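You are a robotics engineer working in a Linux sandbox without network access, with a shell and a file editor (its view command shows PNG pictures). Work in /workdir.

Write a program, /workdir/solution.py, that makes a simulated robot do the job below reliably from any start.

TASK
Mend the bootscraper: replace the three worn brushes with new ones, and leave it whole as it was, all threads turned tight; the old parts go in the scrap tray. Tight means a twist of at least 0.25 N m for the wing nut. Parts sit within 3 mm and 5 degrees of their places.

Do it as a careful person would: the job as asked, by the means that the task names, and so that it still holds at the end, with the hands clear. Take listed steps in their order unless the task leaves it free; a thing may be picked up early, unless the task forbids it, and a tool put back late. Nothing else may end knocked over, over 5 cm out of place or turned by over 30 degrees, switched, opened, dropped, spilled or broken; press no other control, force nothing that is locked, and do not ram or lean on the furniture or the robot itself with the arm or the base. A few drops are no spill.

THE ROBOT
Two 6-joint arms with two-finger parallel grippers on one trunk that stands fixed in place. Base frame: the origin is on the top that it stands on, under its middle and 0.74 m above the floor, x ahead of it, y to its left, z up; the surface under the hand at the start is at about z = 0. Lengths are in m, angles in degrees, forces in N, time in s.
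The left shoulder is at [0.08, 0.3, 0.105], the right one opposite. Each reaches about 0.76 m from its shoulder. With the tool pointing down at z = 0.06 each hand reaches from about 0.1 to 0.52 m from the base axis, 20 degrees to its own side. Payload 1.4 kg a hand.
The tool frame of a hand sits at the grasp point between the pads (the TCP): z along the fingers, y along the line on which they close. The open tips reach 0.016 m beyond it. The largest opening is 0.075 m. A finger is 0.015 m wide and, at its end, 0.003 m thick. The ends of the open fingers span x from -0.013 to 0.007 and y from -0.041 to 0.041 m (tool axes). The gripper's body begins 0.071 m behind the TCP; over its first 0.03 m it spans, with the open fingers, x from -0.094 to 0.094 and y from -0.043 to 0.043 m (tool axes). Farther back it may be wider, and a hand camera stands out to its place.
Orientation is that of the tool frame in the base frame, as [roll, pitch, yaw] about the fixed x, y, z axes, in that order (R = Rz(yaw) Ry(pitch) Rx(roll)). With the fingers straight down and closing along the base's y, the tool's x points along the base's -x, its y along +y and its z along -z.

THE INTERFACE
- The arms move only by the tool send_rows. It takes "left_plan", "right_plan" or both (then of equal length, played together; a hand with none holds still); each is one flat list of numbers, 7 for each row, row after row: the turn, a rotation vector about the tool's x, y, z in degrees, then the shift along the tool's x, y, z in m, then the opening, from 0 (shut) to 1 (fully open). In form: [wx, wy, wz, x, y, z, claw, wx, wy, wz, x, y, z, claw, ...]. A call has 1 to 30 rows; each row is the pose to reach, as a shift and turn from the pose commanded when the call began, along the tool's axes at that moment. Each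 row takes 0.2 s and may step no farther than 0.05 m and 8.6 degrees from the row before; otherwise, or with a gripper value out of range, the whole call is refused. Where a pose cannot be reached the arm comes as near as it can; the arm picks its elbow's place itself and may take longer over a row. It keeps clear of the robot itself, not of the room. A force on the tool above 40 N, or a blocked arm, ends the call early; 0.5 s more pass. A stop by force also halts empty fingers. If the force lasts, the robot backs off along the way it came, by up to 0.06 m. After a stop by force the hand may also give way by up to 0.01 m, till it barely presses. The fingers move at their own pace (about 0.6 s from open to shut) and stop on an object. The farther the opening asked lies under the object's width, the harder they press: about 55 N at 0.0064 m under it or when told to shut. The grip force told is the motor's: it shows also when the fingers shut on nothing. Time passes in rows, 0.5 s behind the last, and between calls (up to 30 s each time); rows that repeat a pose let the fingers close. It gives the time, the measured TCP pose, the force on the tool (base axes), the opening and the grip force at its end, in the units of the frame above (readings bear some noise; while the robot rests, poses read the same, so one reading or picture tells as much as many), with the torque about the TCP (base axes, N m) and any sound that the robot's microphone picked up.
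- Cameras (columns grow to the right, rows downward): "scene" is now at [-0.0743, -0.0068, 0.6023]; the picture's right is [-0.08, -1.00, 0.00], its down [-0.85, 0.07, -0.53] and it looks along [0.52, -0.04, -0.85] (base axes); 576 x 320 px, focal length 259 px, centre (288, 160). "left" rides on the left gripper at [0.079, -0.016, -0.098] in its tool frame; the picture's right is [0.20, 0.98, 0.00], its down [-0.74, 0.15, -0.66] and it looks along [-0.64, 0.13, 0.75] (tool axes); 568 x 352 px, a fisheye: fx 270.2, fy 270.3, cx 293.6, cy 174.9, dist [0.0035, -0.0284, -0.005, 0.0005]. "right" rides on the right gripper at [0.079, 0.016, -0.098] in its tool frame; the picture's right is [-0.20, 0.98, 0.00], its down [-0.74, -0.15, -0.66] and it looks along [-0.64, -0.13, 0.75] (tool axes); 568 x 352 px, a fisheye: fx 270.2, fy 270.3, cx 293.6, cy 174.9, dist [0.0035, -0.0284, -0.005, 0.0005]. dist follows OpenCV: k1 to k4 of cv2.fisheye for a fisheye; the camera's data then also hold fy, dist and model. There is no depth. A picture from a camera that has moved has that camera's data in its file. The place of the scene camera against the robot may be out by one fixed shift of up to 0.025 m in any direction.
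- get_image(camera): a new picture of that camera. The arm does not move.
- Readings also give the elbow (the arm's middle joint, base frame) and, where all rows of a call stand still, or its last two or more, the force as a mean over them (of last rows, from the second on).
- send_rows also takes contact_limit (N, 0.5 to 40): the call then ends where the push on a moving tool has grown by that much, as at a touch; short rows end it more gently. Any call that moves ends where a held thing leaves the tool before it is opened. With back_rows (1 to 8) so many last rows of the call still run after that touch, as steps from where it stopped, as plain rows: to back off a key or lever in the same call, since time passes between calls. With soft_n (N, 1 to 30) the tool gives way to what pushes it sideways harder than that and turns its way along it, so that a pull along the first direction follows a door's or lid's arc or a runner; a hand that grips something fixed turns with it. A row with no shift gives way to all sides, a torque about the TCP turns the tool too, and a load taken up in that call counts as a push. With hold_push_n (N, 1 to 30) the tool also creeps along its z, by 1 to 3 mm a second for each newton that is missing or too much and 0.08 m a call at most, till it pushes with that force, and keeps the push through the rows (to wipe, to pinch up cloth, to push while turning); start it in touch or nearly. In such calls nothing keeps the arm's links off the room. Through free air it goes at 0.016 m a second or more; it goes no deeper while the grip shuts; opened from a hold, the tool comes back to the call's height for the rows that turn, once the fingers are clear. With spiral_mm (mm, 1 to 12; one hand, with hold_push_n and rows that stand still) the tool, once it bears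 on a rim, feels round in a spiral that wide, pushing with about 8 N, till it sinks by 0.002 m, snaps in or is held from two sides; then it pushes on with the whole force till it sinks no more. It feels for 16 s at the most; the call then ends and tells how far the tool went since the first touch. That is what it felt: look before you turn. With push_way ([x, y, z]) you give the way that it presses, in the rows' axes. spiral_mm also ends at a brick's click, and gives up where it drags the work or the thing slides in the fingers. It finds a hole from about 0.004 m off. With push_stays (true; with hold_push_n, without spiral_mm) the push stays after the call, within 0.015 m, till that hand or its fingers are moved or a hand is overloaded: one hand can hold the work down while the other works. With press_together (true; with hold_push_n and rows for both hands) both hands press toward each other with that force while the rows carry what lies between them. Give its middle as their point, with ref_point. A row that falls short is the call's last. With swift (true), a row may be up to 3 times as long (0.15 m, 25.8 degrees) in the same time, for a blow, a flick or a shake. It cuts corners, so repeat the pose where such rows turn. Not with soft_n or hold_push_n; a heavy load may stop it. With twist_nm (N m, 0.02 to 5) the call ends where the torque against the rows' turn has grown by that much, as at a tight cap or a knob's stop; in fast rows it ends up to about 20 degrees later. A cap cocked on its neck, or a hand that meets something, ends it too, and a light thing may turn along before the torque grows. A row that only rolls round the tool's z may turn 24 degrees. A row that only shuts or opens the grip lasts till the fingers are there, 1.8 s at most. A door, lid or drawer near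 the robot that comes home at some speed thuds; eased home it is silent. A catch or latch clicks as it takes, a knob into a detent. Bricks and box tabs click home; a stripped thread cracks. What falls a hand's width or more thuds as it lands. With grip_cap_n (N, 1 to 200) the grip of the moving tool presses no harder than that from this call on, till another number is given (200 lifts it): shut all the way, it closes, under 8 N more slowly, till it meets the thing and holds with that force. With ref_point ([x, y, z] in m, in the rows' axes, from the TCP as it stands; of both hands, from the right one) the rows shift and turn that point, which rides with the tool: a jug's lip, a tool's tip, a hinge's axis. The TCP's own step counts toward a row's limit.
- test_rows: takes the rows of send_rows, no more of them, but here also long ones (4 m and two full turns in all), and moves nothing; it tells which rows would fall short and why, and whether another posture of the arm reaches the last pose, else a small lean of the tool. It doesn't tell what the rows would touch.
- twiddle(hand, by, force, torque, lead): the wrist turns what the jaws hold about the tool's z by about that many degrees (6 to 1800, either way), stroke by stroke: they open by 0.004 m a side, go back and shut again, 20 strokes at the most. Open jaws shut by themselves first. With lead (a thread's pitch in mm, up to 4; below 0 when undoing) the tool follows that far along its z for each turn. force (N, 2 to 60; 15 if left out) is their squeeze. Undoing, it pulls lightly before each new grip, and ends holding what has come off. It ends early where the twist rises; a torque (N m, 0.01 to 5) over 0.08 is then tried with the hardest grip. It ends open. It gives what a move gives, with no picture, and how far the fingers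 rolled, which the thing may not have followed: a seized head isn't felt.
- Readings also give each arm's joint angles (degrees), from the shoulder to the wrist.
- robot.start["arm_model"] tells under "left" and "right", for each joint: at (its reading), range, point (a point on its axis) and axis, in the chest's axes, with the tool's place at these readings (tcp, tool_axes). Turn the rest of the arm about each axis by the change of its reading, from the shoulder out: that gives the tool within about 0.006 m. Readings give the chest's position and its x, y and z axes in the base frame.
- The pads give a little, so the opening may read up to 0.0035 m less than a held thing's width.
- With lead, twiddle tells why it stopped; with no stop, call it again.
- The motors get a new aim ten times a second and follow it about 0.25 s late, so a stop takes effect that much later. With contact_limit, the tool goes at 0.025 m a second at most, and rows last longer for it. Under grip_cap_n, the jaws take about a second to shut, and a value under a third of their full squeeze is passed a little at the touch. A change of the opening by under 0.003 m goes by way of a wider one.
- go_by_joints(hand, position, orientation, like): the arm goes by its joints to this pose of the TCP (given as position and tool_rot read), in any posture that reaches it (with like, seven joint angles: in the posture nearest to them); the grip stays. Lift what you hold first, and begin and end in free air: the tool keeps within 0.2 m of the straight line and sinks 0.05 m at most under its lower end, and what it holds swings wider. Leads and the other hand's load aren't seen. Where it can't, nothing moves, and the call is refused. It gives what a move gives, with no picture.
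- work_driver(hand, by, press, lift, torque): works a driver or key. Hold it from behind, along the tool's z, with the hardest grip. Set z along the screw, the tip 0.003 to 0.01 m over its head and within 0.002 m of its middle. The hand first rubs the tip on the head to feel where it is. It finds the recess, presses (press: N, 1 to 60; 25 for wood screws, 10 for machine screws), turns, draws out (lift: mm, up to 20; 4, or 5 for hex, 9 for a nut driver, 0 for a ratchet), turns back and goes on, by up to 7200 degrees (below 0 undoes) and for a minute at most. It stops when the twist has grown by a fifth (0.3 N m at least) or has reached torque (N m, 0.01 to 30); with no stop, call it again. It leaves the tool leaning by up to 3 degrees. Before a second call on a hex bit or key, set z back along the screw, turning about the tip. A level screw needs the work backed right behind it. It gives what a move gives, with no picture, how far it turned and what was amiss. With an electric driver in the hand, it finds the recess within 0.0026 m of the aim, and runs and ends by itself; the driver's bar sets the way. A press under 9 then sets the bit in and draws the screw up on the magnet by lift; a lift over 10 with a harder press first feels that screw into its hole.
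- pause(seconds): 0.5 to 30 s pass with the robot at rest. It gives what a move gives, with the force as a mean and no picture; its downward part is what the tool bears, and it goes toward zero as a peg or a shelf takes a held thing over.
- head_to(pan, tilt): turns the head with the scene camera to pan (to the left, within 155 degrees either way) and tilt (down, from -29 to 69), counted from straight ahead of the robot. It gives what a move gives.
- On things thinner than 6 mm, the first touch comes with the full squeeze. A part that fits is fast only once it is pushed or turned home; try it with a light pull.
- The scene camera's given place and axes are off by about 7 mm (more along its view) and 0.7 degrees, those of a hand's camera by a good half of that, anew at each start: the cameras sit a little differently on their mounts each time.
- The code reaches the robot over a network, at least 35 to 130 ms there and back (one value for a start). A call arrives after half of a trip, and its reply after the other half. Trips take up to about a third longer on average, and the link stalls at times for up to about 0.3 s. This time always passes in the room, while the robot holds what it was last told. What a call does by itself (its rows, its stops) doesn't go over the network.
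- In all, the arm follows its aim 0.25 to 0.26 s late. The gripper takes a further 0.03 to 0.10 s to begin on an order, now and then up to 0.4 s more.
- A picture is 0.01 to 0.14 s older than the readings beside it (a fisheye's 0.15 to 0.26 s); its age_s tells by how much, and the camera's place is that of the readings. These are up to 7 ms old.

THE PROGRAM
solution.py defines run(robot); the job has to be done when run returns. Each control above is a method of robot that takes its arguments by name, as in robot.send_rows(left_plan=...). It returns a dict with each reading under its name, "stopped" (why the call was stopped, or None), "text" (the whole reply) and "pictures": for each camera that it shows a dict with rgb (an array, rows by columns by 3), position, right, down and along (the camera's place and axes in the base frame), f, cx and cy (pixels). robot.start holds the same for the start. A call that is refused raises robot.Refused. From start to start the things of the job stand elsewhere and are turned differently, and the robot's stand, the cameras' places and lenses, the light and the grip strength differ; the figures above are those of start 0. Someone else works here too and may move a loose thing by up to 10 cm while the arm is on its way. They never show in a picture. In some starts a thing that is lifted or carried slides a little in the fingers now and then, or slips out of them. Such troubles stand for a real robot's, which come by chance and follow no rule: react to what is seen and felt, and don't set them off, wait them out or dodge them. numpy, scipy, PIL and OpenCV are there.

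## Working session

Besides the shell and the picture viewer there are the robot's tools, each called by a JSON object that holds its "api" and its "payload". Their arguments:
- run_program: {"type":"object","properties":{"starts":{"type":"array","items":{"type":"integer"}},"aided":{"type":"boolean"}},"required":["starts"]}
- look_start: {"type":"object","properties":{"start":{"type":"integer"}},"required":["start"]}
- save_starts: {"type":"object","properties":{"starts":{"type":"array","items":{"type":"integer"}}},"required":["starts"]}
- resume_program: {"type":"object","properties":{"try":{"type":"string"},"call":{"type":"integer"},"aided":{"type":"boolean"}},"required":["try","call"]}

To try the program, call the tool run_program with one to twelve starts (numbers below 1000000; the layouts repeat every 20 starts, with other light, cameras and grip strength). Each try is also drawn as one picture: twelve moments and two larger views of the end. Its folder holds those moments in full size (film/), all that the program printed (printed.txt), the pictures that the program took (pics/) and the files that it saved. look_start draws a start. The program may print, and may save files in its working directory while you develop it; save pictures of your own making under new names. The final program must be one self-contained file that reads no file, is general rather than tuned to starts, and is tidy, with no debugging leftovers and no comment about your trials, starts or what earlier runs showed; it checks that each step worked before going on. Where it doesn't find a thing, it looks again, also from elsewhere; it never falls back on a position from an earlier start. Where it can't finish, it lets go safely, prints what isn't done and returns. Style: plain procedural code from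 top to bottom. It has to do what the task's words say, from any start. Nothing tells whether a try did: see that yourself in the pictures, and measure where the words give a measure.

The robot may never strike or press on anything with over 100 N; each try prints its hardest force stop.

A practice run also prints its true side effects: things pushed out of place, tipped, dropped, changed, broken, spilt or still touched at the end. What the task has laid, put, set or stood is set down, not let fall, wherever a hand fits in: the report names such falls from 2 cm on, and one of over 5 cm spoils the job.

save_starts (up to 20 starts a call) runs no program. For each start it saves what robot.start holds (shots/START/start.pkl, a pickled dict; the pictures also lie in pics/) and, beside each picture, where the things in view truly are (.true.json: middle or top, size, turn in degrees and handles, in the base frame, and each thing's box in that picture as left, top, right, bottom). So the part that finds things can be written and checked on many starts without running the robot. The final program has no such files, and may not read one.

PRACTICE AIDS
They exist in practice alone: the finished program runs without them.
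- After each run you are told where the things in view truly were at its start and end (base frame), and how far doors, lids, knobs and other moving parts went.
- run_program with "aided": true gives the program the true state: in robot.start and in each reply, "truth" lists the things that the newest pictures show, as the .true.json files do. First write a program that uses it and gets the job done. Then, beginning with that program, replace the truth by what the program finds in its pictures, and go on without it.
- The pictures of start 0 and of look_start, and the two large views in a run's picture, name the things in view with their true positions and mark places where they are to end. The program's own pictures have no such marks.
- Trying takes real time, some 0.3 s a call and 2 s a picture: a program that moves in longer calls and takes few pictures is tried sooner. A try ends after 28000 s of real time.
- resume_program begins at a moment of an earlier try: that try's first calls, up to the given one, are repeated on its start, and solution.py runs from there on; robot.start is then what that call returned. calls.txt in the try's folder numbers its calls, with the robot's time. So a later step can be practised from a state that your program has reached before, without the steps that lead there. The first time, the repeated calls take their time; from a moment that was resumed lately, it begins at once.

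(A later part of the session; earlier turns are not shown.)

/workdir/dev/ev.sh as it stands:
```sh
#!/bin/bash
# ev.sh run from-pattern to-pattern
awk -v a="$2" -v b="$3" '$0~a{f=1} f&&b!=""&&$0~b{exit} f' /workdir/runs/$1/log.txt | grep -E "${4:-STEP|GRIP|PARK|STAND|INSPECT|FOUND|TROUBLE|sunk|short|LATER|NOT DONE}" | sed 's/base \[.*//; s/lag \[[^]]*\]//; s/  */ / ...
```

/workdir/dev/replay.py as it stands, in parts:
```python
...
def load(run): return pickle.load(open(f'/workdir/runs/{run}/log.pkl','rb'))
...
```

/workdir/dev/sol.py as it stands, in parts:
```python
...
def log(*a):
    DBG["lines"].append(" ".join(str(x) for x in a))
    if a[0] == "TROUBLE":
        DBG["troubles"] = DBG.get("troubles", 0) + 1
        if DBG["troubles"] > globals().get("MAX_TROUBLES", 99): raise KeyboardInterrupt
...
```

```bash
cd /workdir/dev; cat c_parts.py e_move.py
```

```text
# ---------------------------------------------------------------- the parts
# Each part has x along its length, and its origin under its middle or its hole.
# boxes: its shape; sharp: whether its outline always shows; marks: what to search for; period: the turn after which it looks the same;
# entry: how far it sinks into its seat; way_in: shifts (mm), roll and pitch on its way there, which let the
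# seat's sides guide it; tries: shifts (mm, ahead of the hand and to its left) for feeling it onto a stud;
# the rest tells how it is held.

STUD_Y, STUD_TOP, SIDE_TOP, RAIL, PITCH, THREAD = 0.1015, 0.099, 0.086, 0.014, 0.00125, 0.008
SOLE_GRIP = dict(period=180, entry=0.014, width=0.04, opening=0.05, weight=1.0, middle=0.0, height=0.0085,
                 leans=(10, 20, 0, 30), offsets=(0, 0.02, -0.02, 0.035, -0.035, 0.06, -0.06), hover=0.05, tries=[])
BASE = dict(kind="base", sharp=True, period=180, least=0.2, marks=[box((-0.105, 0.105), (-0.135, 0.135), (0.007, 0.007), BLUE)],
            boxes=[box((-0.1047, 0.1047), (-0.1347, 0.1347), (0.0017, 0.0077), BLUE, 0.003)]
            + [part for T in (turn(), turn(z=180)) for part in moved(T, [
                box((-0.095, 0.095), (0.115, 0.119), (0.008, 0.036), BLUE, 0.001),
                box((-0.095, 0.095), (0.093, 0.115), (0.008, 0.022), BLUE),
                box((-0.086, 0.086), (0.05, 0.093), (0.008, 0.017), BLUE),
                box((-0.004, 0.004), (STUD_Y - 0.004, STUD_Y + 0.004), (0.008, STUD_TOP), UNKNOWN)])])
TRAY = dict(kind="tray", sharp=True, period=90, least=0.2, marks=[box((-0.11, 0.11), (-0.11, 0.11), (0.004, 0.03), RED)],
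            boxes=[box((-0.108, 0.108), (-0.108, 0.108), (0, 0.004), RED)]
            + [part for yaw in (0, 90, 180, 270) for part in moved(turn(z=yaw), [
                box((-0.109, 0.109), (0.105, 0.109), (0, 0.035), RED, 0.001)])])
NEW_BRUSH = dict(SOLE_GRIP, kind="new brush", sharp=True, marks=[box((-0.072, 0.072), (-0.017, 0.017), (0.022, 0.036), GREEN)],
                 way_in=[(-5, -4.5, 18, 8, 3.5), (-5, -4.5, 6, 8, 3.5), (3, -4.5, 6, 8, 3.5), (3, -4.5, 4, 8, 0),
                         (1, 3, 4, 8, 0), (1, 3, 1, 0, 0)], slides=(0, -0.003, 0.003, 0.006, 0.009),
                 boxes=[box((-0.092, 0.092), (-0.02, 0.02), (0, 0.014), WOOD, 0.0015),
                        box((-0.073, 0.073), (-0.018, 0.018), (0.014, 0.038), GREEN)])
WORN_BRUSH = dict(SOLE_GRIP, kind="worn brush", sharp=False, way_in=[], slides=(),
                  marks=[box((-0.085, 0.085), (-0.02, 0.02), (0.01, 0.03), WORN)],
                  boxes=[box((-0.092, 0.092), (-0.02, 0.02), (0, 0.014), WORN, 0.0015),
                         box((-0.076, 0.076), (-0.02, 0.02), (0.014, 0.038), UNKNOWN)])
SIDE_BRUSH = dict(kind="side brush", sharp=True, period=360, entry=STUD_TOP - 0.022, width=0.056, opening=0.075, weight=2.5,
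                  middle=-0.016, height=0.035, leans=(15, 20, 25, 30), offsets=(0, -0.02), hover=0.05,
                  way_in=[], slides=(0, 0.015, 0.03),
                  tries=sorted(((x, 1.7 * y) for y in range(-2, 3) for x in range(-8 + y % 2, 9, 2)),
                               key=lambda mm: np.hypot(mm[0] / 2.4, mm[1]))[:23],
                  marks=[box((-0.088, 0.088), (-0.024, 0.012), (0.064, 0.064), WOOD),
                         box((-0.08, 0.08), (-0.044, -0.024), (0.06, 0.06), DARK)],
                  boxes=[box((-0.088, 0.088), (-0.024, 0.012), (0, 0.064), WOOD, 0.0016),
                         box((-0.08, 0.08), (-0.044, -0.024), (0.024, 0.062), DARK)])
NUT = dict(kind="nut", sharp=False, period=180, entry=STUD_TOP - SIDE_TOP - THREAD, width=0.0165, opening=0.075, weight=0.2,
           middle=0.0, height=0.009, leans=(10, 15, 20), offsets=(0,), hover=0.03, marks=[], way_in=[], slides=(),
           tries=[(-2, 0), (-2, 4.5), (-2, 0), (-4.5, 0), (0.5, 0), (-3, -2.3), (-3, 2.3), (-0.5, -2.3), (-0.5, 2.3), (-7, 0),
                  (-5.5, -2.3), (-5.5, 2.3), (3, 0), (2, -2.3), (2, 2.3), (-2, -4.5), (-9.5, 0)],
           boxes=[box((-0.02, 0.02), (-0.012, 0.012), (0, 0.022), UNKNOWN)])

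WING = np.array([(7.5, 1.5), (11, 1.5), (20, 15), (19.5, 20), (16.5, 22), (13, 20.5), (7.5, 11)]) / 1000
NUT["solids"] = [(np.array([(side * x, y, z) for x, z in WING for y in (-0.0018, 0.0018)]), STEEL) for side in (-1, 1)] + [
    (np.array([(0.0083 * np.cos(a), 0.0083 * np.sin(a), z) for a in rad(range(0, 360, 30)) for z in (0, HUB_TOP)]), STEEL)]
for brush in NEW_BRUSH, WORN_BRUSH, SIDE_BRUSH:
    brush["solids"] = [(cloud([b], 9), BROWN if brush is WORN_BRUSH else b[2]) for b in brush["boxes"]]

SOLE_SEATS = [shift(x, 0, 0.008) @ turn(z=90) for x in (-0.062, 0, 0.062)]
SIDE_SEATS = {"left": shift(0, STUD_Y, 0.022), "right": shift(0, -STUD_Y, 0.022) @ turn(z=180)}
NUT_SEATS = {"left": shift(0, STUD_Y, SIDE_TOP) @ turn(z=90), "right": shift(0, -STUD_Y, SIDE_TOP) @ turn(z=90)}
TRAY_SEATS = [shift(0, y, 0.004) for y in (-0.062, 0, 0.062)]
SEATS = {"new brush": SOLE_SEATS, "worn brush": SOLE_SEATS, "side brush": SIDE_SEATS.values(), "nut": []}




# ---------------------------------------------------------------- moving

def update(reply):
    """Take in a reply. The play of a joint that has moved is unknown again."""
    for arm in S["arms"].values():
        before = arm["q"]
        take_readings(arm, reply)
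        kept = np.exp(-np.abs(arm["q"] - before) / 2)
        i = arm["index"][PLAY]
        S["x"][i] *= kept
        S["P"][i, :] *= kept[:, None]
        S["P"][:, i] *= kept
        S["P"][i, i] += (1 - kept ** 2) * PLAY_SD ** 2
    return reply


def holds(arm, width, play=0.004):
    return abs(arm["gap"] - width) < play and arm["squeeze"] > 5


def lose_track(name):
    """Note that a part is no longer held or seated, but lies somewhere near where it was."""
    thing = S["things"][name]
    if thing["host"] in SIDE:
        S["arms"][thing["host"]]["load"] = None
    put(name, place(name), 0.003, 3)
    thing["lost"] = True


def check_load(arm):
    """Raise Trouble if the load has left the fingers, or hangs in them otherwise than it was taken."""
    thing = arm["load"]
    if thing and not holds(arm, arm["held gap"], 0.0025):
        update(S["robot"].pause(seconds=1))
        if arm["gap"] < 0.002 or arm["squeeze"] < 5:
            lose_track(thing["name"])
            raise Trouble("the %s slipped out of the fingers" % thing["name"])
        if not holds(arm, arm["held gap"], 0.0025):
            arm["held gap"] = arm["gap"]
            thing.update(askew=thing["askew"] or thing["kind"] != "worn brush", seat=thing["seat"] @ shift(z=-thing["width"] / 3))
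            raise Trouble("the %s has shifted in the fingers" % thing["name"])


def plan_for(arm, aims):
    """Joint aims as rows, with rotation vectors that run on past half a turn."""
    plan, turned = [], np.zeros(3)
    for aim in aims:
        row = unnudge(inv(arm["sent"]) @ forward(arm, aim)[0])
        turned = row[3:] * (1 - 2 * np.pi / norm(row[3:])) if norm(row[3:] - turned) > np.pi else row[3:]
        plan += [*np.degrees(turned), *row[:3], np.clip(arm["opening"] / OPEN, 0, 1)]
    return {arm["name"] + "_plan": [float(v) for v in plan]}


def settle(arm):
    """Make the pose where the arm is its commanded pose."""
    position, orientation, angles = arm["told"]
    try:
        update(S["robot"].go_by_joints(hand=arm["name"], position=position, orientation=orientation, like=angles))
    except S["robot"].Refused:
        log("REFUSED")  #D
        return
    arm["aim"] = inverse(arm, pose_from(position, orientation), arm["motors"])[0]
    arm.update(sent=forward(arm, arm["aim"])[0], jolted=False)


def send(arm, aims, opening=None, **options):
    """Send joint aims as rows. Returns why the arm was stopped, or None."""
    arm.update(opening=arm["opening"] if opening is None else opening, home=False)
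    rows, last, scale = [], arm["aim"], 3 if options.get("swift") else 1
    for aim in aims:
        distance, degrees = apart(forward(arm, last)[0], forward(arm, aim)[0])
        rows += list(np.linspace(last, aim, int(max(distance / 0.047, degrees / 8.3) / scale) + 2)[1:])
        last = aim
    for first in range(0, len(rows), 30):
        try:
            reply = update(S["robot"].send_rows(**plan_for(arm, rows[first:first + 30]), **options))
        except S["robot"].Refused as refusal:
            raise Trouble("a move was refused: %s" % refusal)
        arm["aim"] = rows[first:first + 30][-1]
        arm["sent"] = forward(arm, arm["aim"])[0]
        note_move(arm, reply, options)  #D
        stopped = reply["stopped"] or next((key for key in reply if "out of reach" in key), None)
        if stopped:
            arm.update(aim=arm["motors"], sent=arm["read"], jolted=True)
        if stopped and not reply["stopped"]:
            settle(arm)
        check_load(arm)
        if stopped:
            return stopped
    return None


def strain(arm, q, press=0.0):
    """How far the motors must be aimed past q to bear the hand and its load, and to press down with this force."""
    T, J = forward(arm, q)
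    lift = np.array([0, 0, arm["load"]["weight"] if arm["load"] else 0])
    lever = T[:3, :3] @ arm["load"]["seat"][:3, 3] if arm["load"] else np.zeros(3)
    return J.T @ np.r_[lift - [0, 0, press], np.cross(lever, lift)] / STIFFNESS - sag(arm, q)


def follow_joints(arm, path, opening=None, press=0.0, **options):
    """Follow joint readings, one a row, aiming ahead of friction and load."""
    q, aims = arm["q"], []
    lead = arm["aim"] - q - strain(arm, q)
    for goal in path:
        lag = FRICTION + BACKLASH + DRAG * (reach(arm, forward(arm, goal)[0]) - 0.2)
        lead = np.clip(lead + 8 * (goal - q), -lag, lag)
        aims.append(np.clip(goal + lead + strain(arm, goal, press), *(arm["range"] + [0.2, -0.2]).T))
        q = goal
    return send(arm, aims, opening, **options)


def leaned(arm, T, margin=2.0, near=None):
    """The joint readings for T, with the tool leaned away from the shoulder, or else towards it, till T is reached."""
    out = rad(bearing(arm, T @ shift(z=-0.18)))
    for way in 1, -1:
        angle = 0.0
        while angle < 55:
            tilt = rot(way * rad(angle) * np.array([np.sin(out), -np.cos(out), 0]))
            q, left = joints_for(arm, pose(tilt @ T[:3, :3], T[:3, 3]), near)
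            if left >= margin:
                return q
            angle += np.clip((margin - left) / 1.5, 0.1, 5)
    raise Trouble("the %s hand cannot reach %s" % (arm["name"], T[:3, 3].round(2)))


def joint_path(arm, poses, margin):
    path = [arm["q"]]
    for T in poses:
        path.append(leaned(arm, T, margin, path[-1]))
    return path[1:]


def follow(arm, poses, opening=None, **options):
    """Follow true tool poses, one a row."""
    return follow_joints(arm, joint_path(arm, poses, 0.8), opening, **options)


def line(A, B, step):
    """Poses in a straight line from just after A to B."""
    distance, degrees = apart(A, B)
    return [blend(A, B, t) for t in np.linspace(0, 1, int(max(distance, degrees / 240) / step) + 2)[1:]]


def go(arm, *goals, step=0.02, **options):
    """Go straight from pose to pose."""
    stopped = follow(arm, [T for A, B in zip((tool(arm), *goals), goals) for T in line(A, B, step)], **options)
    log("    off", (1000 * (tool(arm) - goals[-1])[:3, 3]).round(1), np.degrees(rotvec(tool(arm)[:3, :3] @ goals[-1][:3, :3].T)).round(1))  #D
    return stopped


def grip(arm, opening, force=200):
    return send(arm, [arm["aim"]], opening, grip_cap_n=force)


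def ease(arm, poses):
    """The degrees left to the nearest limit in any of these poses."""
    return min(min(margin, 105 - abs(q[5])) for q, margin in (joints_for(arm, T) for T in poses))


def within_reach(arm, poses):
    return all(ease(arm, [T]) > 2 for T in poses)


def allowed(arm, poses):
    """Whether the wrist has room at these poses, and the robot's own check lets the arm pass through them."""
    if wrist_room(arm, poses).min() < 0:
        return False
    make_way(arm)
    stops = [arm["aim"], *(leaned(arm, T) for T in poses)]
    path = [q for a, b in zip(stops, stops[1:]) for q in np.linspace(a, b, 7)[1:]]
    text = S["robot"].test_rows(**plan_for(arm, path))["text"]
    log("  TEST", (1000 * poses[-1][:3, 3]).round(), text[:300])  #D
    return "every row is in reach" in text


# ---------------------------------------------------------------- keeping clear

BODY = np.r_[cloud([box((-0.094, 0.094), (-0.043, 0.043), (-0.11, -0.071), DARK)], 0.018),
             cloud([box((-0.085, 0), (-0.04, 0.04), (-0.2, -0.135), DARK)], 0.04)]
ROBOT = [box((-0.1, 0.05), (-0.05, 0.05), (0, 0.7), UNKNOWN), box((-1, -0.04), (-1, 1), (0, 0.005), UNKNOWN)] + [
    part for y in (-0.3, 0.3) for part in (box((0.02, 0.1), (y - 0.105, y + 0.105), (0, 0.02), UNKNOWN),
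                                           box((0, 0.115), (y - 0.055, y + 0.055), (0, 0.16), UNKNOWN))]
LEAFLET = [box((0.135, 0.4), (-0.31, 0.31), (0, 0.5), UNKNOWN)]
TABLE_TOP = [(np.eye(4), [box((-1, 1), (-1, 1), (-1, 0), TABLE)])]
MAP_CELL, MAP_SIZE = 0.004, 500


def hand_points(opening, end=0.01):
    """Points all over the hand, up to this far beyond the TCP."""
    fingers = np.concatenate([finger_points(hull, opening, side) for hull in FINGER_HULLS for side in (-1, 1)])
    return np.r_[BODY, np.unique(fingers[fingers[:, 2] < end].round(4), axis=0)]


def bulk(arm, opening):
    """Points all over the hand and what it holds."""
    held = [apply(arm["load"]["seat"], cloud(arm["load"]["boxes"]))] if arm["load"] else []
    return np.concatenate([hand_points(opening), *held])


def table_end(side):
    """How far the table goes on to this side, by the scene camera's place as it is known by now."""
    camera = eye(S["ends"][side])
    ray = camera[:3, :3] @ S["ends"][side]["ray"]
    return camera[1, 3] - camera[2, 3] * ray[1] / ray[2]


def wrist_room(arm, poses):
    """For each pose, the room between the table's end and the wrist's housing, which stands out away from the shoulder."""
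    x, y = (spread(poses, [(0, 0, -0.185)])[:, 0, :2] - arm["points"][0][:2]).T
    return arm["side"] * (table_end(arm["side"]) - arm["points"][0][1] - y - 0.04 * y / np.hypot(x, y)) - 0.06


def obstacles():
    """The robot's own stand, what lies beyond the table's ends, and the things at rest: poses with boxes."""
    beyond = [box((-1, 1), (end, 3 * end), (0, 1), UNKNOWN) for end in (table_end(1), table_end(-1))]
    return [(np.eye(4), ROBOT + beyond)] + [(place(name), S["things"][name]["boxes"]) for name in resting()]


def spread(poses, points):
    """These points at each of these poses."""
    poses = np.array(poses)
    return points @ poses[:, :3, :3].transpose(0, 2, 1) + poses[:, None, :3, 3]


def clearance(poses, points, reserved=()):
    """For each pose, how near these points come to an obstacle."""
    points, room = spread(poses, points), np.full(len(poses), 0.1)
    for T, boxes in [*reserved, *obstacles()]:
        x, y, z = np.moveaxis(apply(inv(T), points), -1, 0)
        for low, high, _, _ in boxes:
            gaps = [np.abs(v - (a + b) / 2) - (b - a) / 2 for v, a, b in zip((x, y, z), low, high)]
            room = np.minimum(room, np.maximum(np.maximum(gaps[0], gaps[1]), gaps[2]).min(1))
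    return room


def intrusion(poses, points):
    """For each pose, how far these points reach into the space behind the bootscraper, where its leaflet leans."""
    if "base" not in S["things"]:
        return np.zeros(len(poses))
    x, y, z = np.moveaxis(spread(inv(place("base")) @ poses, points), -1, 0)
    return np.maximum(np.minimum(x - 0.125 - 0.7 * z, 0.31 - np.abs(y)).max(1), 0)


def cells(points):
    return np.clip(points[..., :2] / MAP_CELL + MAP_SIZE / 2 + 0.5, 0, MAP_SIZE - 1).astype(np.int32)


def other_arm(arm):
    return S["arms"]["left" if arm["name"] == "right" else "right"]


def relief():
    """A map of the heights of the obstacles."""
    heights = np.zeros((MAP_SIZE, MAP_SIZE), np.float32)
    solids = [apply(T, cloud([b], 9)) for T, boxes in obstacles() for b in boxes]
    for corners in sorted(solids, key=lambda corners: corners[:, 2].max()):
        cv2.fillConvexPoly(heights, cv2.convexHull(cells(corners)), corners[:, 2].max())
    return heights


def skyline():
    """A map of the heights at which a hand and its load pass safely over the table."""
    return cv2.dilate(relief(), cv2.getStructuringElement(cv2.MORPH_ELLIPSE, (7, 7))) + 0.022


def lack_of_height(sky, poses, points):
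    """For each pose, by how much it would have to rise for these points to be above the skyline."""
    points = spread(poses, points)
    x, y = np.moveaxis(cells(points), -1, 0)
    return (sky[y, x] - points[..., 2]).max(1)


def yaw_of(arm, T):
    """The tool's yaw, counted the way round that the wrist takes."""
    return bearing(arm, T) + wrap(heading(T @ turn(y=180)) - bearing(arm, T))


def route(arm, A, B, via, share, sky, points):
    """Poses from above A to above B, as low as is safe, with this share of the turn done at via. Returns cost, poses."""
    yaws, knots = [yaw_of(arm, A), yaw_of(arm, B)], np.array([[*A[:2, 3], 0], [*via, share], [*B[:2, 3], 1]])
    first, last = (turn(z=-yaw)[:3, :3] @ T[:3, :3] for yaw, T in zip(yaws, (A, B)))
    tilt, steps = rotvec(first.T @ last), [knots[:1]]
    for a, b in zip(knots, knots[1:]):
        degrees = (b - a)[2] * np.hypot(yaws[1] - yaws[0], np.degrees(norm(tilt)))
        steps.append(np.linspace(a, b, 2 * int(max(norm((b - a)[:2]) / 0.034, degrees / 7.5) + 0.99) + 1)[1:])
    x, y, t = np.concatenate(steps).T
    yaw, poses = np.interp(t, [0, 1], yaws), np.tile(np.eye(4), (len(t), 1, 1))
    poses[:, :3, :3] = (Rotation.from_rotvec(np.outer(rad(yaw), [0, 0, 1])).as_matrix() @ first
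                        @ Rotation.from_rotvec(np.outer(t, tilt)).as_matrix())
    poses[:, 0, 3], poses[:, 1, 3] = x, y
    need = np.pad(lack_of_height(sky, poses, points), 1)
    need, poses, yaw = np.max([need[:-2], need[1:-1], need[2:]], 0)[::2], poses[::2], yaw[::2]
    z = np.clip(need, 0 if arm["load"] else np.clip(min(A[2, 3], B[2, 3]), 0.1, 0.15), 0.22)
    z[0], z[-1] = max(z[0], A[2, 3]), max(z[-1], B[2, 3])
    poses[:, 2, 3] = z = (z - 0.025 * np.abs(np.subtract.outer(range(len(z)), range(len(z))))).max(1)
    out = poses[:, :2, 3] - arm["points"][0][:2]
    far, wrist = norm(out, axis=1), np.abs(yaw - np.degrees(np.arctan2(out[:, 1], out[:, 0])))
    stretch = far + 1.25 * np.maximum(z, 0.06) - 0.34 * (out * poses[:, :2, 2]).sum(1) / far - 0.52
    crowding = 0.2 - norm(poses[:, :2, 3] - other_arm(arm)["read"][:2, 3], axis=1)
    faults = need - z, 0.17 - far, (wrist - 102) / 500, stretch / 4, crowding, intrusion(poses, points), -wrist_room(arm, poses)
    heights = np.r_[z, np.arange(z[0], A[2, 3], -0.03), np.arange(z[-1], B[2, 3], -0.03)]
    return (0.04 + heights ** 2 * (16 if arm["load"] else 1)).sum() + 30 * np.maximum(faults, 0).sum(), list(poses)


def way_to(arm, T, opening=None):
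    """Joint readings along the cheapest of many routes through free air to T, or None."""
    A, sky, points = tool(arm), skyline(), bulk(arm, max(opening or 0, arm["gap"]))
    routes, best = [(0, [A])], (np.inf, None)
    if norm((T - A)[:2, 3]) > 0.025 or apart(A, T)[1] > 15:
        vias = [(A + T)[:2, 3] / 2 + (x, y) for x in ticks(0.19, 0.06) for y in ticks(0.19, 0.06)] + [A[:2, 3], T[:2, 3]]
        routes = sorted((route(arm, A, T, via, share, sky, points) for via in vias for share in (0, 0.5, 1)),
                        key=lambda choice: choice[0])
    for cost, poses in routes[:25]:
        if cost < best[0]:
            rise = line(A, poses[0], 0.03) if poses[0][2, 3] > A[2, 3] + 0.003 else []
            try:
                path = joint_path(arm, rise + poses[1:] + line(poses[-1], T, 0.03), 2)
            except Trouble:
                continue
            true = np.array([tool(arm, q=q) for q in path])
            cruise = slice(len(rise), len(rise) + len(poses) - 2)
            lack = np.maximum(lack_of_height(sky, true, points), 0)[cruise]
            if cost + 30 * lack.sum() < best[0] and (lack.sum() < 0.02 or clearance(true, points)[cruise].min() > 0):
                best = cost + 30 * lack.sum(), path
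                info = "top %.0f lack %.0f rows %d" % (1000 * true[:, 2, 3].max(), 1000 * max(lack, default=0), len(path))  #D
    if best[1]: log(" travel cost %.2f" % best[0], info)  #D
    return best[1]


def travel(arm, T, opening=None):
    if arm["jolted"]:
        settle(arm)
    path = way_to(arm, T, opening)
    if not path:
        raise Trouble("the %s arm finds no way to %s" % (arm["name"], T[:3, 3].round(2)))
    path = [arm["q"], *path]
    stopped = follow_joints(arm, path[1:], opening)
    if stopped or apart(tool(arm), T)[0] > 0.015:
        arm["snags"] += [T, tool(arm)]
        got = norm(path - arm["q"], axis=1).argmin()
        follow_joints(arm, path[max(got - 4, 0):max(got, 1) if stopped else -1][::-1])
        raise Trouble("the %s arm was held up on its way" % arm["name"])


def snagged(arm, T):
    """Whether the arm has been held up at about this place, or on its way there."""
    return any(apart(T, snag)[0] < 0.05 for snag in arm["snags"])


def go_home(arm):
    if not arm["home"]:
        T = shift(0.2, arm["side"] * np.clip(abs(table_end(arm["side"])) - 0.15, 0.3, 0.44), 0.15)
        travel(arm, T @ down(yaw=bearing(arm, T)))
        arm["home"] = True


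def make_way(arm):
    go_home(other_arm(arm))
```

```bash
cd /workdir/dev; cat f_find.py; cat z_debug.py
```

```text
# ---------------------------------------------------------------- finding things

def spots(pics, kind, centre, radius, z=0.0, marks=None):
    """Poses at which the pictures show a thing of this kind, best first."""
    if not kind["marks"]:
        found = [hit for pic in pics if pic["arm"] for hit in spot_nut(pic, centre, min(radius, 0.15), z, 0.35)]
    else:
        found = spot(pics, marks or kind["marks"], kind["period"], centre, radius, z, kind.get("least", 0.3))
    log("  spots", [("%.2f" % score, (1000 * T[:3, 3]).round(), round(heading(T))) for score, T in found[:5]])  #D
    return [T for _, T in found if -0.05 < T[0, 3] < 0.75 and table_end(-1) - 0.1 < T[1, 3] < table_end(1) + 0.1]


def can_look(arm, T, sky, points):
    """Whether these points of the hand and its load have room at T."""
    return (0.15 < reach(arm, T) < 0.55 and lack_of_height(sky, [T], points)[0] < 0.005 and not intrusion([T], points)[0]
            and wrist_room(arm, [T])[0] > 0 and not snagged(arm, T))


def views(centre):
    """Ever more pictures of the table: from the head, then from the hands, beginning near this point."""
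    for arm in S["arms"].values():
        go_home(arm)
    yield scene_photo()
    posts = [(arm, shift(*arm["points"][0][:2]) @ turn(z=yaw) @ down(distance, 0, 0.15)) for arm in S["arms"].values()
             for distance, step in ((0.2, 45), (0.33, 30)) for yaw in range(-90, 91, step)]
    visited = []
    for arm, T in sorted(posts, key=lambda post: norm(post[1][:2, 3] - centre)):
        if (all(apart(T, other)[0] > 0.1 for other in visited) and can_look(arm, T, skyline(), bulk(arm, OPEN))
                and allowed(arm, [T])):
            visited.append(T)
            travel(arm, T)
            yield photo(arm)


def respot(pic, name, radius):
    """Search a picture for a standing thing within this radius of where it was."""
    thing, was, least = S["things"][name], place(name), 0.55 if pic["arm"] else 0.35
    twins = [place(other) for other in resting() if other != name and S["things"][other]["kind"] == thing["kind"]]
    for T in spots([pic], thing, was[:2, 3], radius, was[2, 3], assembly(name, "marks")):
        if all(apart(T, twin)[0] > apart(T, was)[0] for twin in twins):
            before, turned = (S["x"].copy(), S["P"].copy()), heading(was) - heading(T)
            put(name, T @ turn(z=turned - wrap(turned, thing["period"])), 0.1, 30)
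            sd = 0.01 if thing["marks"] else 0.0005
            confirm(*sighting(pic, name), np.array([sd, sd, 1, 1, 1, rad(4)]))
            if not thing["marks"] or see(pic, name, least) >= least or not thing["sharp"]:
                return True
            S["x"], S["P"] = before
    return False


def recognise(pic, name):
    """Whether the picture shows a thing: a part anywhere near, the base or the tray about where it was."""
    thing = S["things"][name]
    if "width" in thing:
        return respot(pic, name, 0.05) or respot(pic, name, 0.2)
    least = max(0.65 - 0.1 * thing["misses"], 0.45)
    if see(pic, name, least) >= least:
        return True
    doubt(name, 0.006, 2)
    return see(pic, name, least + 0.1) >= least + 0.1


def watch_neighbours(pic, name):
    """Note it if the picture shows that a loose brush near this part has been moved."""
    for other in set(resting()) & set(hosted(None)) - {name}:
        thing, was = S["things"][other], place(other)
        if thing["sharp"] and "width" in thing and not thing["askew"] and apart(was, place(name))[0] < 0.25:
            before = S["x"].copy(), S["P"].copy()
            if not respot(pic, other, 0.12) or apart(was, place(other))[0] < 0.02:
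                S["x"], S["P"] = before
            else:  #D
                log("  MOVED", other, (1000 * was[:2, 3]).round(), (1000 * place(other)[:2, 3]).round()); note_truth(other)  #D


def vagueness(pic, goal):
    """How ill a picture taken from there would tell where goal lies on the base (m)."""
    seen = inv(eye(pic)) @ place("base")
    edges, normals, colours = features(pic, "base")[0](seen)
    edges, normals = edges[colours == BLUE], normals[colours == BLUE]
    prior_info = np.diag(np.r_[0.01, 0.01, 0.005, 0.015, 0.015, 0.04] ** -2.0)
    info = align(pic, seen, edges, normals, pixels(pic, apply(seen, edges)), seen, prior_info, 1)[1]
    lever = np.c_[np.eye(3), -cross_matrix(apply(inv(place("base")), goal[:3, 3]))]
    return np.sqrt(np.trace(lever @ inv(info) @ lever.T))


def lookouts(arm, name, goal, opening):
    """Poses near goal for looking at a thing, best first. A load is kept level and low."""
    sky, points, options, wide = skyline(), bulk(arm, opening), [], name == "base"
    pic = masked(arm, S["robot"].start["pictures"][arm["name"]], opening, arm["load"])
    level = flat(goal @ turn(y=180)) @ shift(z=goal[2, 3])
    hand = inv(level) @ goal if arm["load"] else down(lean=-10)
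    poses = [level @ shift(-back, aside, up) @ turn(z=yaw) @ hand for back in (0.04, 0.08, 0.12, 0.18, 0)[:4 + wide]
             for up in (0.08, 0.055, 0.04)[:3 if wide or arm["load"] else 1:1 + wide]
             for aside in (0, 0.07, -0.07, 0.14, -0.14)[:1 + 4 * wide] for yaw in (0, 30, -30)[:1 + 2 * wide]]
    costs = [apart(T, goal)[0] / 150 + apart(T, goal)[1] / 80000 + bool(arm["load"]) * (T - goal)[2, 3] / 40 for T in poses]
    for k in np.argsort(costs):
        if poses[k][2, 3] > 0.2 or len(options) > 2 and costs[k] + 0.001 > min(options)[0]:
            continue
        try:
            pic["q"] = leaned(arm, poses[k])
        except Trouble:
            continue
        T = tool(arm, q=pic["q"])
        if can_look(arm, T, sky, points):
            options.append((costs[k] + (vagueness(pic, goal) if wide else 0), len(options), T))
    log("  lookouts", len(options), [("%.1f" % (1000 * o[0]), (1000 * (inv(level) @ o[2])[:3, 3]).round(), round(heading(inv(level) @ o[2] @ turn(y=180)))) for o in sorted(options)[:2]])  #D
    return [T for _, _, T in sorted(options)]


def find(arm, name, goal, opening=None):
    """Go and find a thing on which the hand is to work at goal. If it is not near its place, raise Trouble."""
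    make_way(arm)
    thing, was = S["things"][name], place(name)
    options = lookouts(arm, name, goal, opening or arm["gap"]) if thing["marks"] else []
    options, looks = options[:12] + [shift(z=thing.get("hover", 0.08)) @ goal], 0
    for T in options:
        if looks < 2 and (T is options[-1] or allowed(arm, [T])):
            travel(arm, T, opening)
            looks += 1
            pic = photo(arm)
            if recognise(pic, name):
                break
    else:
        if "width" in thing:
            lose_track(name)
        elif any(respot(pic, name, 0.25) for pic in views(was[:2, 3])):
            thing["misses"] += 1
        else:
            raise Missing("the %s is nowhere to be seen" % name)
        raise Trouble("the %s was not at its place" % name)
    if "width" in thing:
        watch_neighbours(pic, name)
    else:
        thing["misses"] = 0
    distance, degrees = apart(was, place(name))
    if distance > 0.025 or degrees > (12 if thing["marks"] else 35):
        raise Trouble("the %s was not at its place" % name)


def check_place(arm, name):
    """Take a last look from close by, and raise Trouble if the thing is no longer where it was found.

    The wider view counts for more, once it has shown twice over that the thing is there after all."""
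    thing, pic, was = S["things"][name], photo(arm), place(name)
    if thing["sharp"]:
        there = see(pic, name, 0.7) > 0.4
    else:
        there = any(apart(T, was)[0] < 0.02 for T in spots([pic], thing, was[:2, 3], 0.03, was[2, 3]))
    thing["alarms"] = 0 if there else (thing["alarms"] + 1) % 3
    if thing["alarms"]:
        doubt(name, 0.005, 2)
        raise Trouble("the %s has been moved" % name)


def end_in_view(pics, side):
    """The ray in which the last picture shows the end of the bare table beside a shoulder."""
    ys = side * np.arange(0.42, 0.8, 0.005)
    bare = np.max([overhead(pic, pic["maps"][GREY], np.arange(-0.02, 0.03, 0.005), ys, 0) for pic in pics], 0)
    end = ys[np.argmax(np.r_[bare.mean(1)[:-1], 0] < 0.3)] - 0.015 * side
    return dict(arm=None, given=pics[-1]["given"], ray=apply(inv(eye(pics[-1])), (0, end, 0)))


def survey():
    """Gauge the hand cameras, and find the bootscraper, the tray and the new brushes."""
    pics = [scene_photo(S["robot"].start["pictures"]["scene"])]
    update(S["robot"].head_to(pan=0, tilt=60))
    pics.append(scene_photo())
    S["ends"] = {side: end_in_view(pics, side) for side in (1, -1)}
    log("ENDS", table_end(1), table_end(-1))  #D
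    for arm in S["arms"].values():
        go(arm, shift(z=0.05) @ tool(arm), step=0.03)
        for x in 0.2, 0.24, 0.17:
            travel(arm, down(0.22, 0.3 * arm["side"], 0.16))
            go(arm, down(x, 0.3 * arm["side"], 0.11, 0, -15), step=0.03)
            if see_fingers(photo(arm)):
                break
        go_home(arm)
    sides = [mark for seat in SIDE_SEATS.values() for mark in moved(seat, SIDE_BRUSH["marks"][:1])]
    wanted = [(["base"], BASE, BASE["marks"] + sides), (["tray"], TRAY, None),
              (["new brush %d" % k for k in (1, 2, 3)], NEW_BRUSH, None)]
    for pic in views((0.35, 0.3)):
        pics.append(pic)
        for names, kind, marks in wanted:
            found = [] if names[0] in S["things"] else spots(pics, kind, (0.33, 0.05), 0.6, 0, marks)
            for name, T in zip(names, found if len(found) >= len(names) else []):
                enter(name, kind)
                put(name, T, 0.03, 4)
        if all(names[0] in S["things"] for names, _, _ in wanted):
            break
    else:
        raise Missing("the bootscraper, the tray or a new brush is nowhere to be seen")
    for k, seat in enumerate(SOLE_SEATS):
        enter("worn brush %d" % (k + 1), WORN_BRUSH, "base", seat)
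    for side in SIDE:
        enter(side + " side brush", SIDE_BRUSH, "base", SIDE_SEATS[side])
        enter(side + " wing nut", NUT, "base", NUT_SEATS[side])
    for name in hosted(None):
        respot(pics[2], name, 0.02)
    try:
        find(nearer_arm(place("tray")), "tray", shift(*place("tray")[:3, 3]) @ down(0, 0, 0.03))
    except Trouble as trouble:
        recover(trouble)

import pickle, sys, time, base64, zlib, copy, traceback
DBG = dict(lines=[], pics=[], moves=[], fits=[], checks=[], calls=0, step=0, depth=0)
np.set_printoptions(suppress=True, linewidth=200)
def log(*a):
    DBG["lines"].append(" ".join(str(x) for x in a))
    if a[0] == "TROUBLE":
        DBG["troubles"] = DBG.get("troubles", 0) + 1
        if DBG["troubles"] > globals().get("MAX_TROUBLES", 99): raise KeyboardInterrupt
def note_fit(pic, T, points, good):
    DBG["fits"].append((pic.get("n"), pixels(pic, apply(T, points)).astype(np.float32), good))
def state():
    return pickle.dumps({k: v for k, v in S.items() if k != "robot"})
def note_photo(pic):
    pic["n"] = len(DBG["pics"])
    raw = {k: v for k, v in pic.items() if k not in ("img", "maps", "hidden", "rgb", "arm")}
    DBG["pics"].append(dict(pic=raw, png=cv2.imencode(".png", pic["rgb"])[1], hidden=np.packbits(pic["hidden"]), arm=pic["arm"] and pic["arm"]["name"], S=zlib.compress(state()), truth=DBG.get("truth")))
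    log("PHOTO", pic["n"], pic["arm"]["name"] if pic["arm"] else "scene")
def note_move(arm, reply, options):
    DBG["moves"].append(dict(name=arm["name"], sent=arm["sent"], read=arm["read"], q=arm["q"], qs=arm["aim"], F=arm["force"], M=arm["moment"], opt=options, stop=reply["stopped"], truth=reply.get("truth"), tool=tool(arm), t=reply["time_s"], load=arm["load"] and arm["load"]["name"]))
    T = tool(arm)
    std = ("stopped", "stops so far", "text", "time_s", "chest", "head pan", "truth", "pictures", "left_", "right_", "left joints allow", "right joints allow")
    odd = {k: v for k, v in reply.items() if not k.startswith(std)}
    log("t%.0f" % reply["time_s"], "c%d" % DBG["calls"], arm["name"][0], (T[:3, 3] * 1000).round(1), "yaw %.1f" % heading(T @ turn(y=180)), "z", np.degrees(T[:2, 2]).round(1), "lag", (arm["q"] - arm["aim"]).round(1),
        "F", arm["force"], "Mz", arm["moment"][2], "gap %.1f" % (1000 * arm["gap"]), reply[arm["name"] + "_gripper_force"], options or "", (reply["stopped"] or "")[:200], odd or "")
def note_truth(name):
    if not DBG.get("truth"): return
    key = {"new": "green", "wor": "worn"}.get(name[:3], "wing" if "nut" in name else "black")
    T = place(name); c = apply(T, {"green": (0, 0, .019), "worn": (0, 0, .019), "wing": (0, 0, .011), "black": (0, -.016, .032)}[key])
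    ts = [t for t in DBG["truth"] if t["name"].startswith(key)]; b = [t for t in DBG["truth"] if t["name"].startswith("boots")]
    if not ts: return log("      TRUE none")
    t = min(ts, key=lambda t: norm(c - t["centre"]))
    log("      TRUE", name, (1000 * np.array(t["centre"])).round(), t["yaw"], t["tilt"], "est-true", (1000 * (c - t["centre"])).round(1), "%.1f" % wrap(heading(T) - t["yaw"], 180),
        *(["base", b[0]["centre"][:2], b[0]["yaw"], "est-true", (1000 * (place("base")[:2, 3] - b[0]["centre"][:2])).round(1)] if b else []))
class Counted:
    def __init__(self, robot): self._r = robot; self.start = robot.start; self.Refused = robot.Refused
    def __getattr__(self, key):
        def call(**kw):
            reply = getattr(self._r, key)(**kw); DBG["calls"] += 1
            DBG["truth"] = reply.get("truth") or DBG.get("truth"); DBG["reply"] = {k: v for k, v in reply.items() if k != "pictures"}
            if reply["time_s"] > globals().get("MAX_TIME", 9999) if "time_s" in reply else 0: raise KeyboardInterrupt
            return reply
        return call
def dump():
    open("log.txt", "w").write("\n".join(DBG["lines"]) + "\n")
    DBG["S"] = state()
    pickle.dump(DBG, open("log.pkl", "wb"))
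def stepped(f):
    def g(*a, **k):
        if DBG["depth"]: return f(*a, **k)
        DBG["step"] += 1
        if RESUME and DBG["step"] < RESUME[0]: return
        if DBG["step"] > globals().get("LAST_STEP", 99): raise KeyboardInterrupt
        DBG["checks"].append((DBG["step"], DBG["calls"], zlib.compress(state()), f.__name__))
        log("STEP", DBG["step"], "call", DBG["calls"], f.__name__, a[:2], "cpu %.0f" % time.process_time()); DBG["depth"] = 1
        try: return f(*a, **k)
        finally: DBG["depth"] = 0
    return g
RESUME = globals().get("RESUME")
for _n in STEPS if "STEPS" in globals() else ("survey", "take_off_nut", "bring", "put_on_nut"): globals()[_n] = stepped(globals()[_n])
_begin = begin
def begin(robot):
    global RESUME
    if "STATES" in globals(): RESUME = pick_state(robot)
    if RESUME:
        S.update(pickle.loads(zlib.decompress(base64.b64decode(RESUME[2]))), robot=robot); DBG["calls"] = RESUME[1]; freshen()
    else: _begin(robot)
_run = run
def run(robot):
    DBG["truth"] = robot.start.get("truth")
    try:
        _run(Counted(robot))
    except KeyboardInterrupt: pass
    except Exception:
        log(traceback.format_exc()); raise
    finally:
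        dump()
```

```bash
cd /workdir/dev; ls ../runs/020_start103/; ./ev.sh 020_start103 "STEP" "" "STEP|GRIP|PARK|STAND|INSPECT|FOUND|TROUBLE|MOVED|LATER|NOT DONE" 150 | head -70; cat ../runs/020_start103/printed.txt | tail -20
```

```text
calls.txt
film
film.png
log.pkl
log.txt
pics
printed.txt
solution.py
STEP 1 call 0 survey () cpu 0
STEP 2 call 19 take_off_nut ('right',) cpu 8
 PARK right wing nut [200. 180.] room 0.02
STEP 3 call 97 bring ('right side brush',) cpu 16
GRIP right side brush left [ 0.004 -0.016 0.046] lean 15 0
 PARK right side brush [240. 500.] room 0.02
STEP 4 call 118 take_off_nut ('left',) cpu 21
 PARK left wing nut [440. 400.] room 0.02
STEP 5 call 195 bring ('left side brush',) cpu 28
GRIP left side brush left [-0.004 -0.016 0.046] lean 15 0
 PARK left side brush [240. 660.] room 0.008
STEP 6 call 216 bring ('worn brush 1', 'tray') cpu 32
GRIP worn brush 1 left [ 0.003 -0. 0.02 ] lean 10 0
 PARK worn brush 1 [180. 0.] room 0.02
GRIP worn brush 1 right [-0.003 0. 0.02 ] lean 10 0
STEP 7 call 256 bring ('worn brush 2', 'tray') cpu 38
GRIP worn brush 2 left [ 0.04 -0. 0.02] lean 20 0
STEP 8 call 280 bring ('worn brush 3', 'tray') cpu 42
GRIP worn brush 3 left [-0.003 0. 0.02 ] lean 10 0
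STEP 9 call 303 bring ('new brush 3', 'base') cpu 45
GRIP new brush 3 left [ 0.003 -0. 0.02 ] lean 10 0
TROUBLE new brush 3 was not at its place
GRIP new brush 3 left [-0.017 0. 0.02 ] lean 10 0
STEP 10 call 336 bring ('new brush 1', 'base') cpu 53
GRIP new brush 1 left [-0.003 0. 0.02 ] lean 10 0
STEP 11 call 362 bring ('new brush 2', 'base') cpu 62
GRIP new brush 2 left [-0.019 0. 0.02 ] lean 0 5
TROUBLE new brush 2 has shifted in fingers
STAND UP new brush 2 roll 0 tool tilt 0 [ 60. 599. 31.] room 40
 INSPECT new brush 2 [ 58. 579. 19.] 3 rating 0.52 [ 60. 583. 20.] yaw -90 tilt 4
 FOUND new brush 2 rating 0.52 host None askew False tilt 4
GRIP new brush 2 left [ 0.003 -0. 0.02 ] lean 10 0
STEP 12 call 427 bring ('left side brush', 'base') cpu 78
GRIP left side brush left [-0.004 -0.016 0.046] lean 15 0
STEP 13 call 455 put_on_nut ('left',) cpu 82
GRIP left wing nut left [-0.003 0. 0.02 ] lean 10 0
TROUBLE left wing nut was not at its place
 INSPECT left wing nut [435. 397. 11.] 3 rating 0.00 [484. 296. 17.] yaw 122 tilt 6
 INSPECT left wing nut [468. 117. 28.] 3 rating 0.01 [405. 57. 10.] yaw 91 tilt 133
 INSPECT left wing nut [187. 377. 11.] 3 rating 0.37 [186. 376. 10.] yaw 76 tilt 7
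 FOUND left wing nut rating 0.37 host None askew False tilt 7
GRIP left wing nut left [-0.003 0. 0.02 ] lean 10 -5
TROUBLE left wing nut slipped out of fingers
 INSPECT left wing nut [248. 404. 11.] 3 rating 0.42 [193. 371. 12.] yaw -152 tilt 2
 INSPECT left wing nut [193. 371. 12.] 3 rating 0.36 [193. 369. 13.] yaw 28 tilt 2
 FOUND left wing nut rating 0.36 host None askew False tilt 2
TROUBLE no hand can take hold of left wing nut
 INSPECT left wing nut [193. 369. 11.] 3 rating 0.36 [192. 370. 12.] yaw -153 tilt 7
 FOUND left wing nut rating 0.36 host None askew False tilt 7
TROUBLE no hand can take hold of left wing nut
 INSPECT left wing nut [192. 370. 11.] 3 rating 0.37 [193. 370. 10.] yaw 27 tilt 1
 FOUND left wing nut rating 0.37 host None askew True tilt 1
NOT DONE no hand can take hold of left wing nut where it lies
Trying again: the new brush 3 was not at its place
Trying again: the new brush 2 has shifted in the fingers
Trying again: the left wing nut was not at its place
Trying again: the left wing nut slipped out of the fingers
Trying again: no hand can take hold of the left wing nut
Trying again: no hand can take hold of the left wing nut
Stopped, because no hand can take hold of the left wing nut where it lies. Not done: the right side brush is not on the base; the left wing nut is not tightened; the right wing nut is not tightened.
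```

```bash
cd /workdir/dev; cat > /tmp/t103.py <<'E'
import pickle,sys,numpy as np
D=pickle.load(open('/workdir/runs/020_start103/log.pkl','rb'))
last=None
for m in D['moves']:
    tr=m['truth']
    if tr:
        s=[(t['name'][:5],[round(1000*v) for v in t['centre']]) for t in tr if t['name'].startswith(('wing','green'))]
        print(round(m['t']),m['name'],s)
for k,p in enumerate(D['pics']):
    tr=p['truth']
    if tr:
        s=[(t['name'][:5],[round(1000*v) for v in t['centre']]) for t in tr if t['name'].startswith(('wing',))]
        if s!=last: print('pic',k,p['arm'],s)
        last=s
E
python3 /tmp/t103.py | grep -E "^pic" | head -70
```

```text
pic 0 None [('wing ', [385, 294, 97]), ('wing ', [385, 91, 97])]
pic 8 left [('wing ', [385, 294, 97]), ('wing ', [385, 90, 98])]
pic 9 left [('wing ', [385, 294, 97]), ('wing ', [385, 90, 99])]
pic 10 left [('wing ', [385, 294, 97]), ('wing ', [385, 90, 101])]
pic 11 left [('wing ', [385, 294, 97]), ('wing ', [385, 90, 103])]
pic 12 left [('wing ', [385, 294, 97]), ('wing ', [192, 186, 11])]
pic 18 left [('wing ', [385, 294, 98]), ('wing ', [192, 186, 11])]
pic 19 left [('wing ', [385, 295, 100]), ('wing ', [192, 186, 11])]
pic 20 left [('wing ', [385, 295, 101]), ('wing ', [192, 186, 11])]
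pic 21 left [('wing ', [385, 295, 103]), ('wing ', [192, 186, 11])]
pic 22 left [('wing ', [432, 397, 11]), ('wing ', [192, 186, 11])]
pic 50 left [('wing ', [188, 371, 11]), ('wing ', [192, 186, 11])]
pic 79 left [('wing ', [193, 365, 11]), ('wing ', [192, 186, 11])]
```

```bash
cd /workdir/dev; cat > /tmp/t103.py <<'E'
import pickle,sys,numpy as np
D=pickle.load(open('/workdir/runs/020_start103/log.pkl','rb'))
for k,p in enumerate(D['pics'][40:56],40):
    tr=p['truth']
    print('pic',k,p['arm'],[(t['name'][:5],[round(1000*v) for v in t['centre']],round(t['yaw'])) for t in tr if t['name'].startswith(('wing','green'))])
E
python3 /tmp/t103.py; awk '/STEP 9 /{f=1} /STEP 10 /{exit} f' ../runs/020_start103/log.txt | grep -E "^t[0-9]|PHOTO|GRIP|TROUBLE" | sed 's/lag \[[^]]*\]//; s/  */ /g' | cut -c1-150 | head -30
```

```text
pic 40 left [('green', [368, 227, 78], -60), ('green', [359, 460, 19], -93), ('green', [516, 563, 19], 129), ('wing ', [432, 397, 11], -6), ('wing ', [192, 186, 11], -8)]
pic 41 left [('green', [447, 190, 59], -90), ('green', [359, 460, 19], -93), ('green', [516, 563, 19], 129), ('wing ', [432, 397, 11], -6), ('wing ', [192, 186, 11], -8)]
pic 42 left [('green', [447, 193, 27], -90), ('green', [359, 460, 19], -93), ('green', [516, 563, 19], 129), ('wing ', [432, 397, 11], -6), ('wing ', [192, 186, 11], -8)]
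pic 43 left [('green', [447, 193, 27], -90), ('green', [359, 460, 19], -93), ('green', [516, 563, 19], 129), ('wing ', [432, 397, 11], -6), ('wing ', [192, 186, 11], -8)]
pic 44 left [('green', [447, 193, 27], -90), ('green', [359, 460, 19], -93), ('green', [516, 563, 19], 129), ('wing ', [432, 397, 11], -6), ('wing ', [192, 186, 11], -8)]
pic 45 left [('green', [447, 193, 27], -90), ('green', [317, 77, 82], -120), ('green', [516, 563, 19], 129), ('wing ', [432, 397, 11], -6), ('wing ', [192, 186, 11], -8)]
pic 46 left [('green', [447, 193, 27], -90), ('green', [345, 194, 59], -90), ('green', [516, 563, 19], 129), ('wing ', [432, 397, 11], -6), ('wing ', [192, 186, 11], -8)]
pic 47 left [('green', [447, 193, 27], -90), ('green', [384, 193, 27], -90), ('green', [516, 563, 19], 129), ('wing ', [432, 397, 11], -6), ('wing ', [192, 186, 11], -8)]
pic 48 left [('green', [447, 193, 27], -90), ('green', [384, 193, 27], -90), ('green', [516, 563, 19], 129), ('wing ', [432, 397, 11], -6), ('wing ', [192, 186, 11], -8)]
pic 49 left [('green', [447, 193, 27], -90), ('green', [384, 193, 27], -90), ('green', [516, 563, 19], 129), ('wing ', [432, 397, 11], -6), ('wing ', [192, 186, 11], -8)]
pic 50 left [('green', [447, 193, 27], -90), ('green', [384, 193, 27], -90), ('green', [64, 573, 19], 90), ('wing ', [188, 371, 11], -104), ('wing ', [192, 186, 11], -8)]
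pic 51 left [('green', [447, 193, 27], -90), ('green', [384, 193, 27], -90), ('green', [64, 573, 19], 90), ('wing ', [188, 371, 11], -104), ('wing ', [192, 186, 11], -8)]
pic 52 left [('green', [447, 193, 27], -90), ('green', [384, 193, 27], -90), ('green', [64, 573, 19], 90), ('wing ', [188, 371, 11], -104), ('wing ', [192, 186, 11], -8)]
pic 53 left [('green', [447, 193, 27], -90), ('green', [384, 193, 27], -90), ('green', [64, 573, 19], 90), ('wing ', [188, 371, 11], -104), ('wing ', [192, 186, 11], -8)]
pic 54 left [('green', [447, 193, 27], -90), ('green', [384, 193, 27], -90), ('green', [64, 573, 19], 90), ('wing ', [188, 371, 11], -104), ('wing ', [192, 186, 11], -8)]
pic 55 left [('green', [447, 193, 27], -90), ('green', [384, 193, 27], -90), ('green', [320, 272, 80], -119), ('wing ', [188, 371, 11], -104), ('wing ', [192, 186, 11], -8)]
GRIP new brush 3 left [ 0.003 -0. 0.02 ] lean 10 0
t501 c306 l [131.3 463. 98. ] yaw 101.5 z [ 2. -9.9] F [-0.3 -3. -0.6] Mz 0.02 gap 75.0 0.1 
PHOTO 37 left
TROUBLE the new brush 3 was not at its place
t505 c309 l [131.3 463.4 98.5] yaw 101.5 z [ 1.9 -9.8] F [-0.6 -2.3 -1.4] Mz 0.01 gap 75.0 0.1 {'grip_cap_n': 200} 
t506 c310 l [131.4 463.8 122.7] yaw 101.5 z [ 2. -9.8] F [-0.9 -0.6 -2.3] Mz -0.1 gap 75.0 0.2 
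GRIP new brush 3 left [-0.017 0. 0.02 ] lean 10 0
t508 c314 l [137.7 438.4 99.2] yaw 105.8 z [ 2.8 -9.8] F [-0.5 2.3 0.3] Mz -0.05 gap 75.0 0.0 
PHOTO 38 left
t514 c317 l [128.8 469.8 69. ] yaw 105.7 z [-2.8 9.5] F [ 1.2 -1.1 1.4] Mz 0.05 gap 50.1 0.1 
PHOTO 39 left
t516 c320 l [128.5 469.3 19.7] yaw 105.7 z [-2.9 9.3] F [-0.2 0.1 1.2] Mz 0.01 gap 50.1 0.0 
t518 c321 l [128.5 469.8 19.5] yaw 105.9 z [-2.7 9.2] F [0.2 0.3 3.2] Mz 0.03 gap 39.2 52.8 {'grip_cap_n': 200} 
t519 c322 l [129.1 470. 35.2] yaw 105.9 z [-2.6 9.3] F [-0.2 2.2 -2.3] Mz -0.04 gap 39.2 53.0 
t526 c324 l [376.1 218.3 81.1] yaw -59.9 z [ 4.8 -8.2] F [ 3.5 -0.3 -1.3] Mz 0.06 gap 39.2 53.2 
PHOTO 40 left
t531 c327 l [447.6 180.8 60.4] yaw -89.9 z [ 0.1 -8.3] F [-0.3 -1.1 1.3] Mz 0.01 gap 39.2 52.3 
PHOTO 41 left
t538 c330 l [448.1 178.8 32. ] yaw -90.2 z [-0.1 -7.5] F [ 4.5 -1.5 -0.5] Mz -0.01 gap 39.2 52.9 
t538 c331 l [447.7 178.9 30.8] yaw -90.3 z [ 0.3 -7.9] F [ 4.8 -2.7 4.1] Mz 0.06 gap 39.2 53.3 
t539 c332 l [447.4 179. 30.9] yaw -90.3 z [ 0.3 -7.9] F [ 1.1 -1.3 1.8] Mz 0.05 gap 39.2 52.9 
t540 c333 l [445.2 180. 29. ] yaw -90.2 z [-0.1 -7.7] F [ 1.5 -0.9 -0.7] Mz 0.02 gap 52.1 0.0 {'grip_cap_n': 200} 
t542 c334 l [445.7 179.8 79.5] yaw -90.1 z [-0.2 -7.8] F [-0.8 -0.9 -1.9] Mz 0.06 gap 52.1 0.1 
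PHOTO 42 left
```

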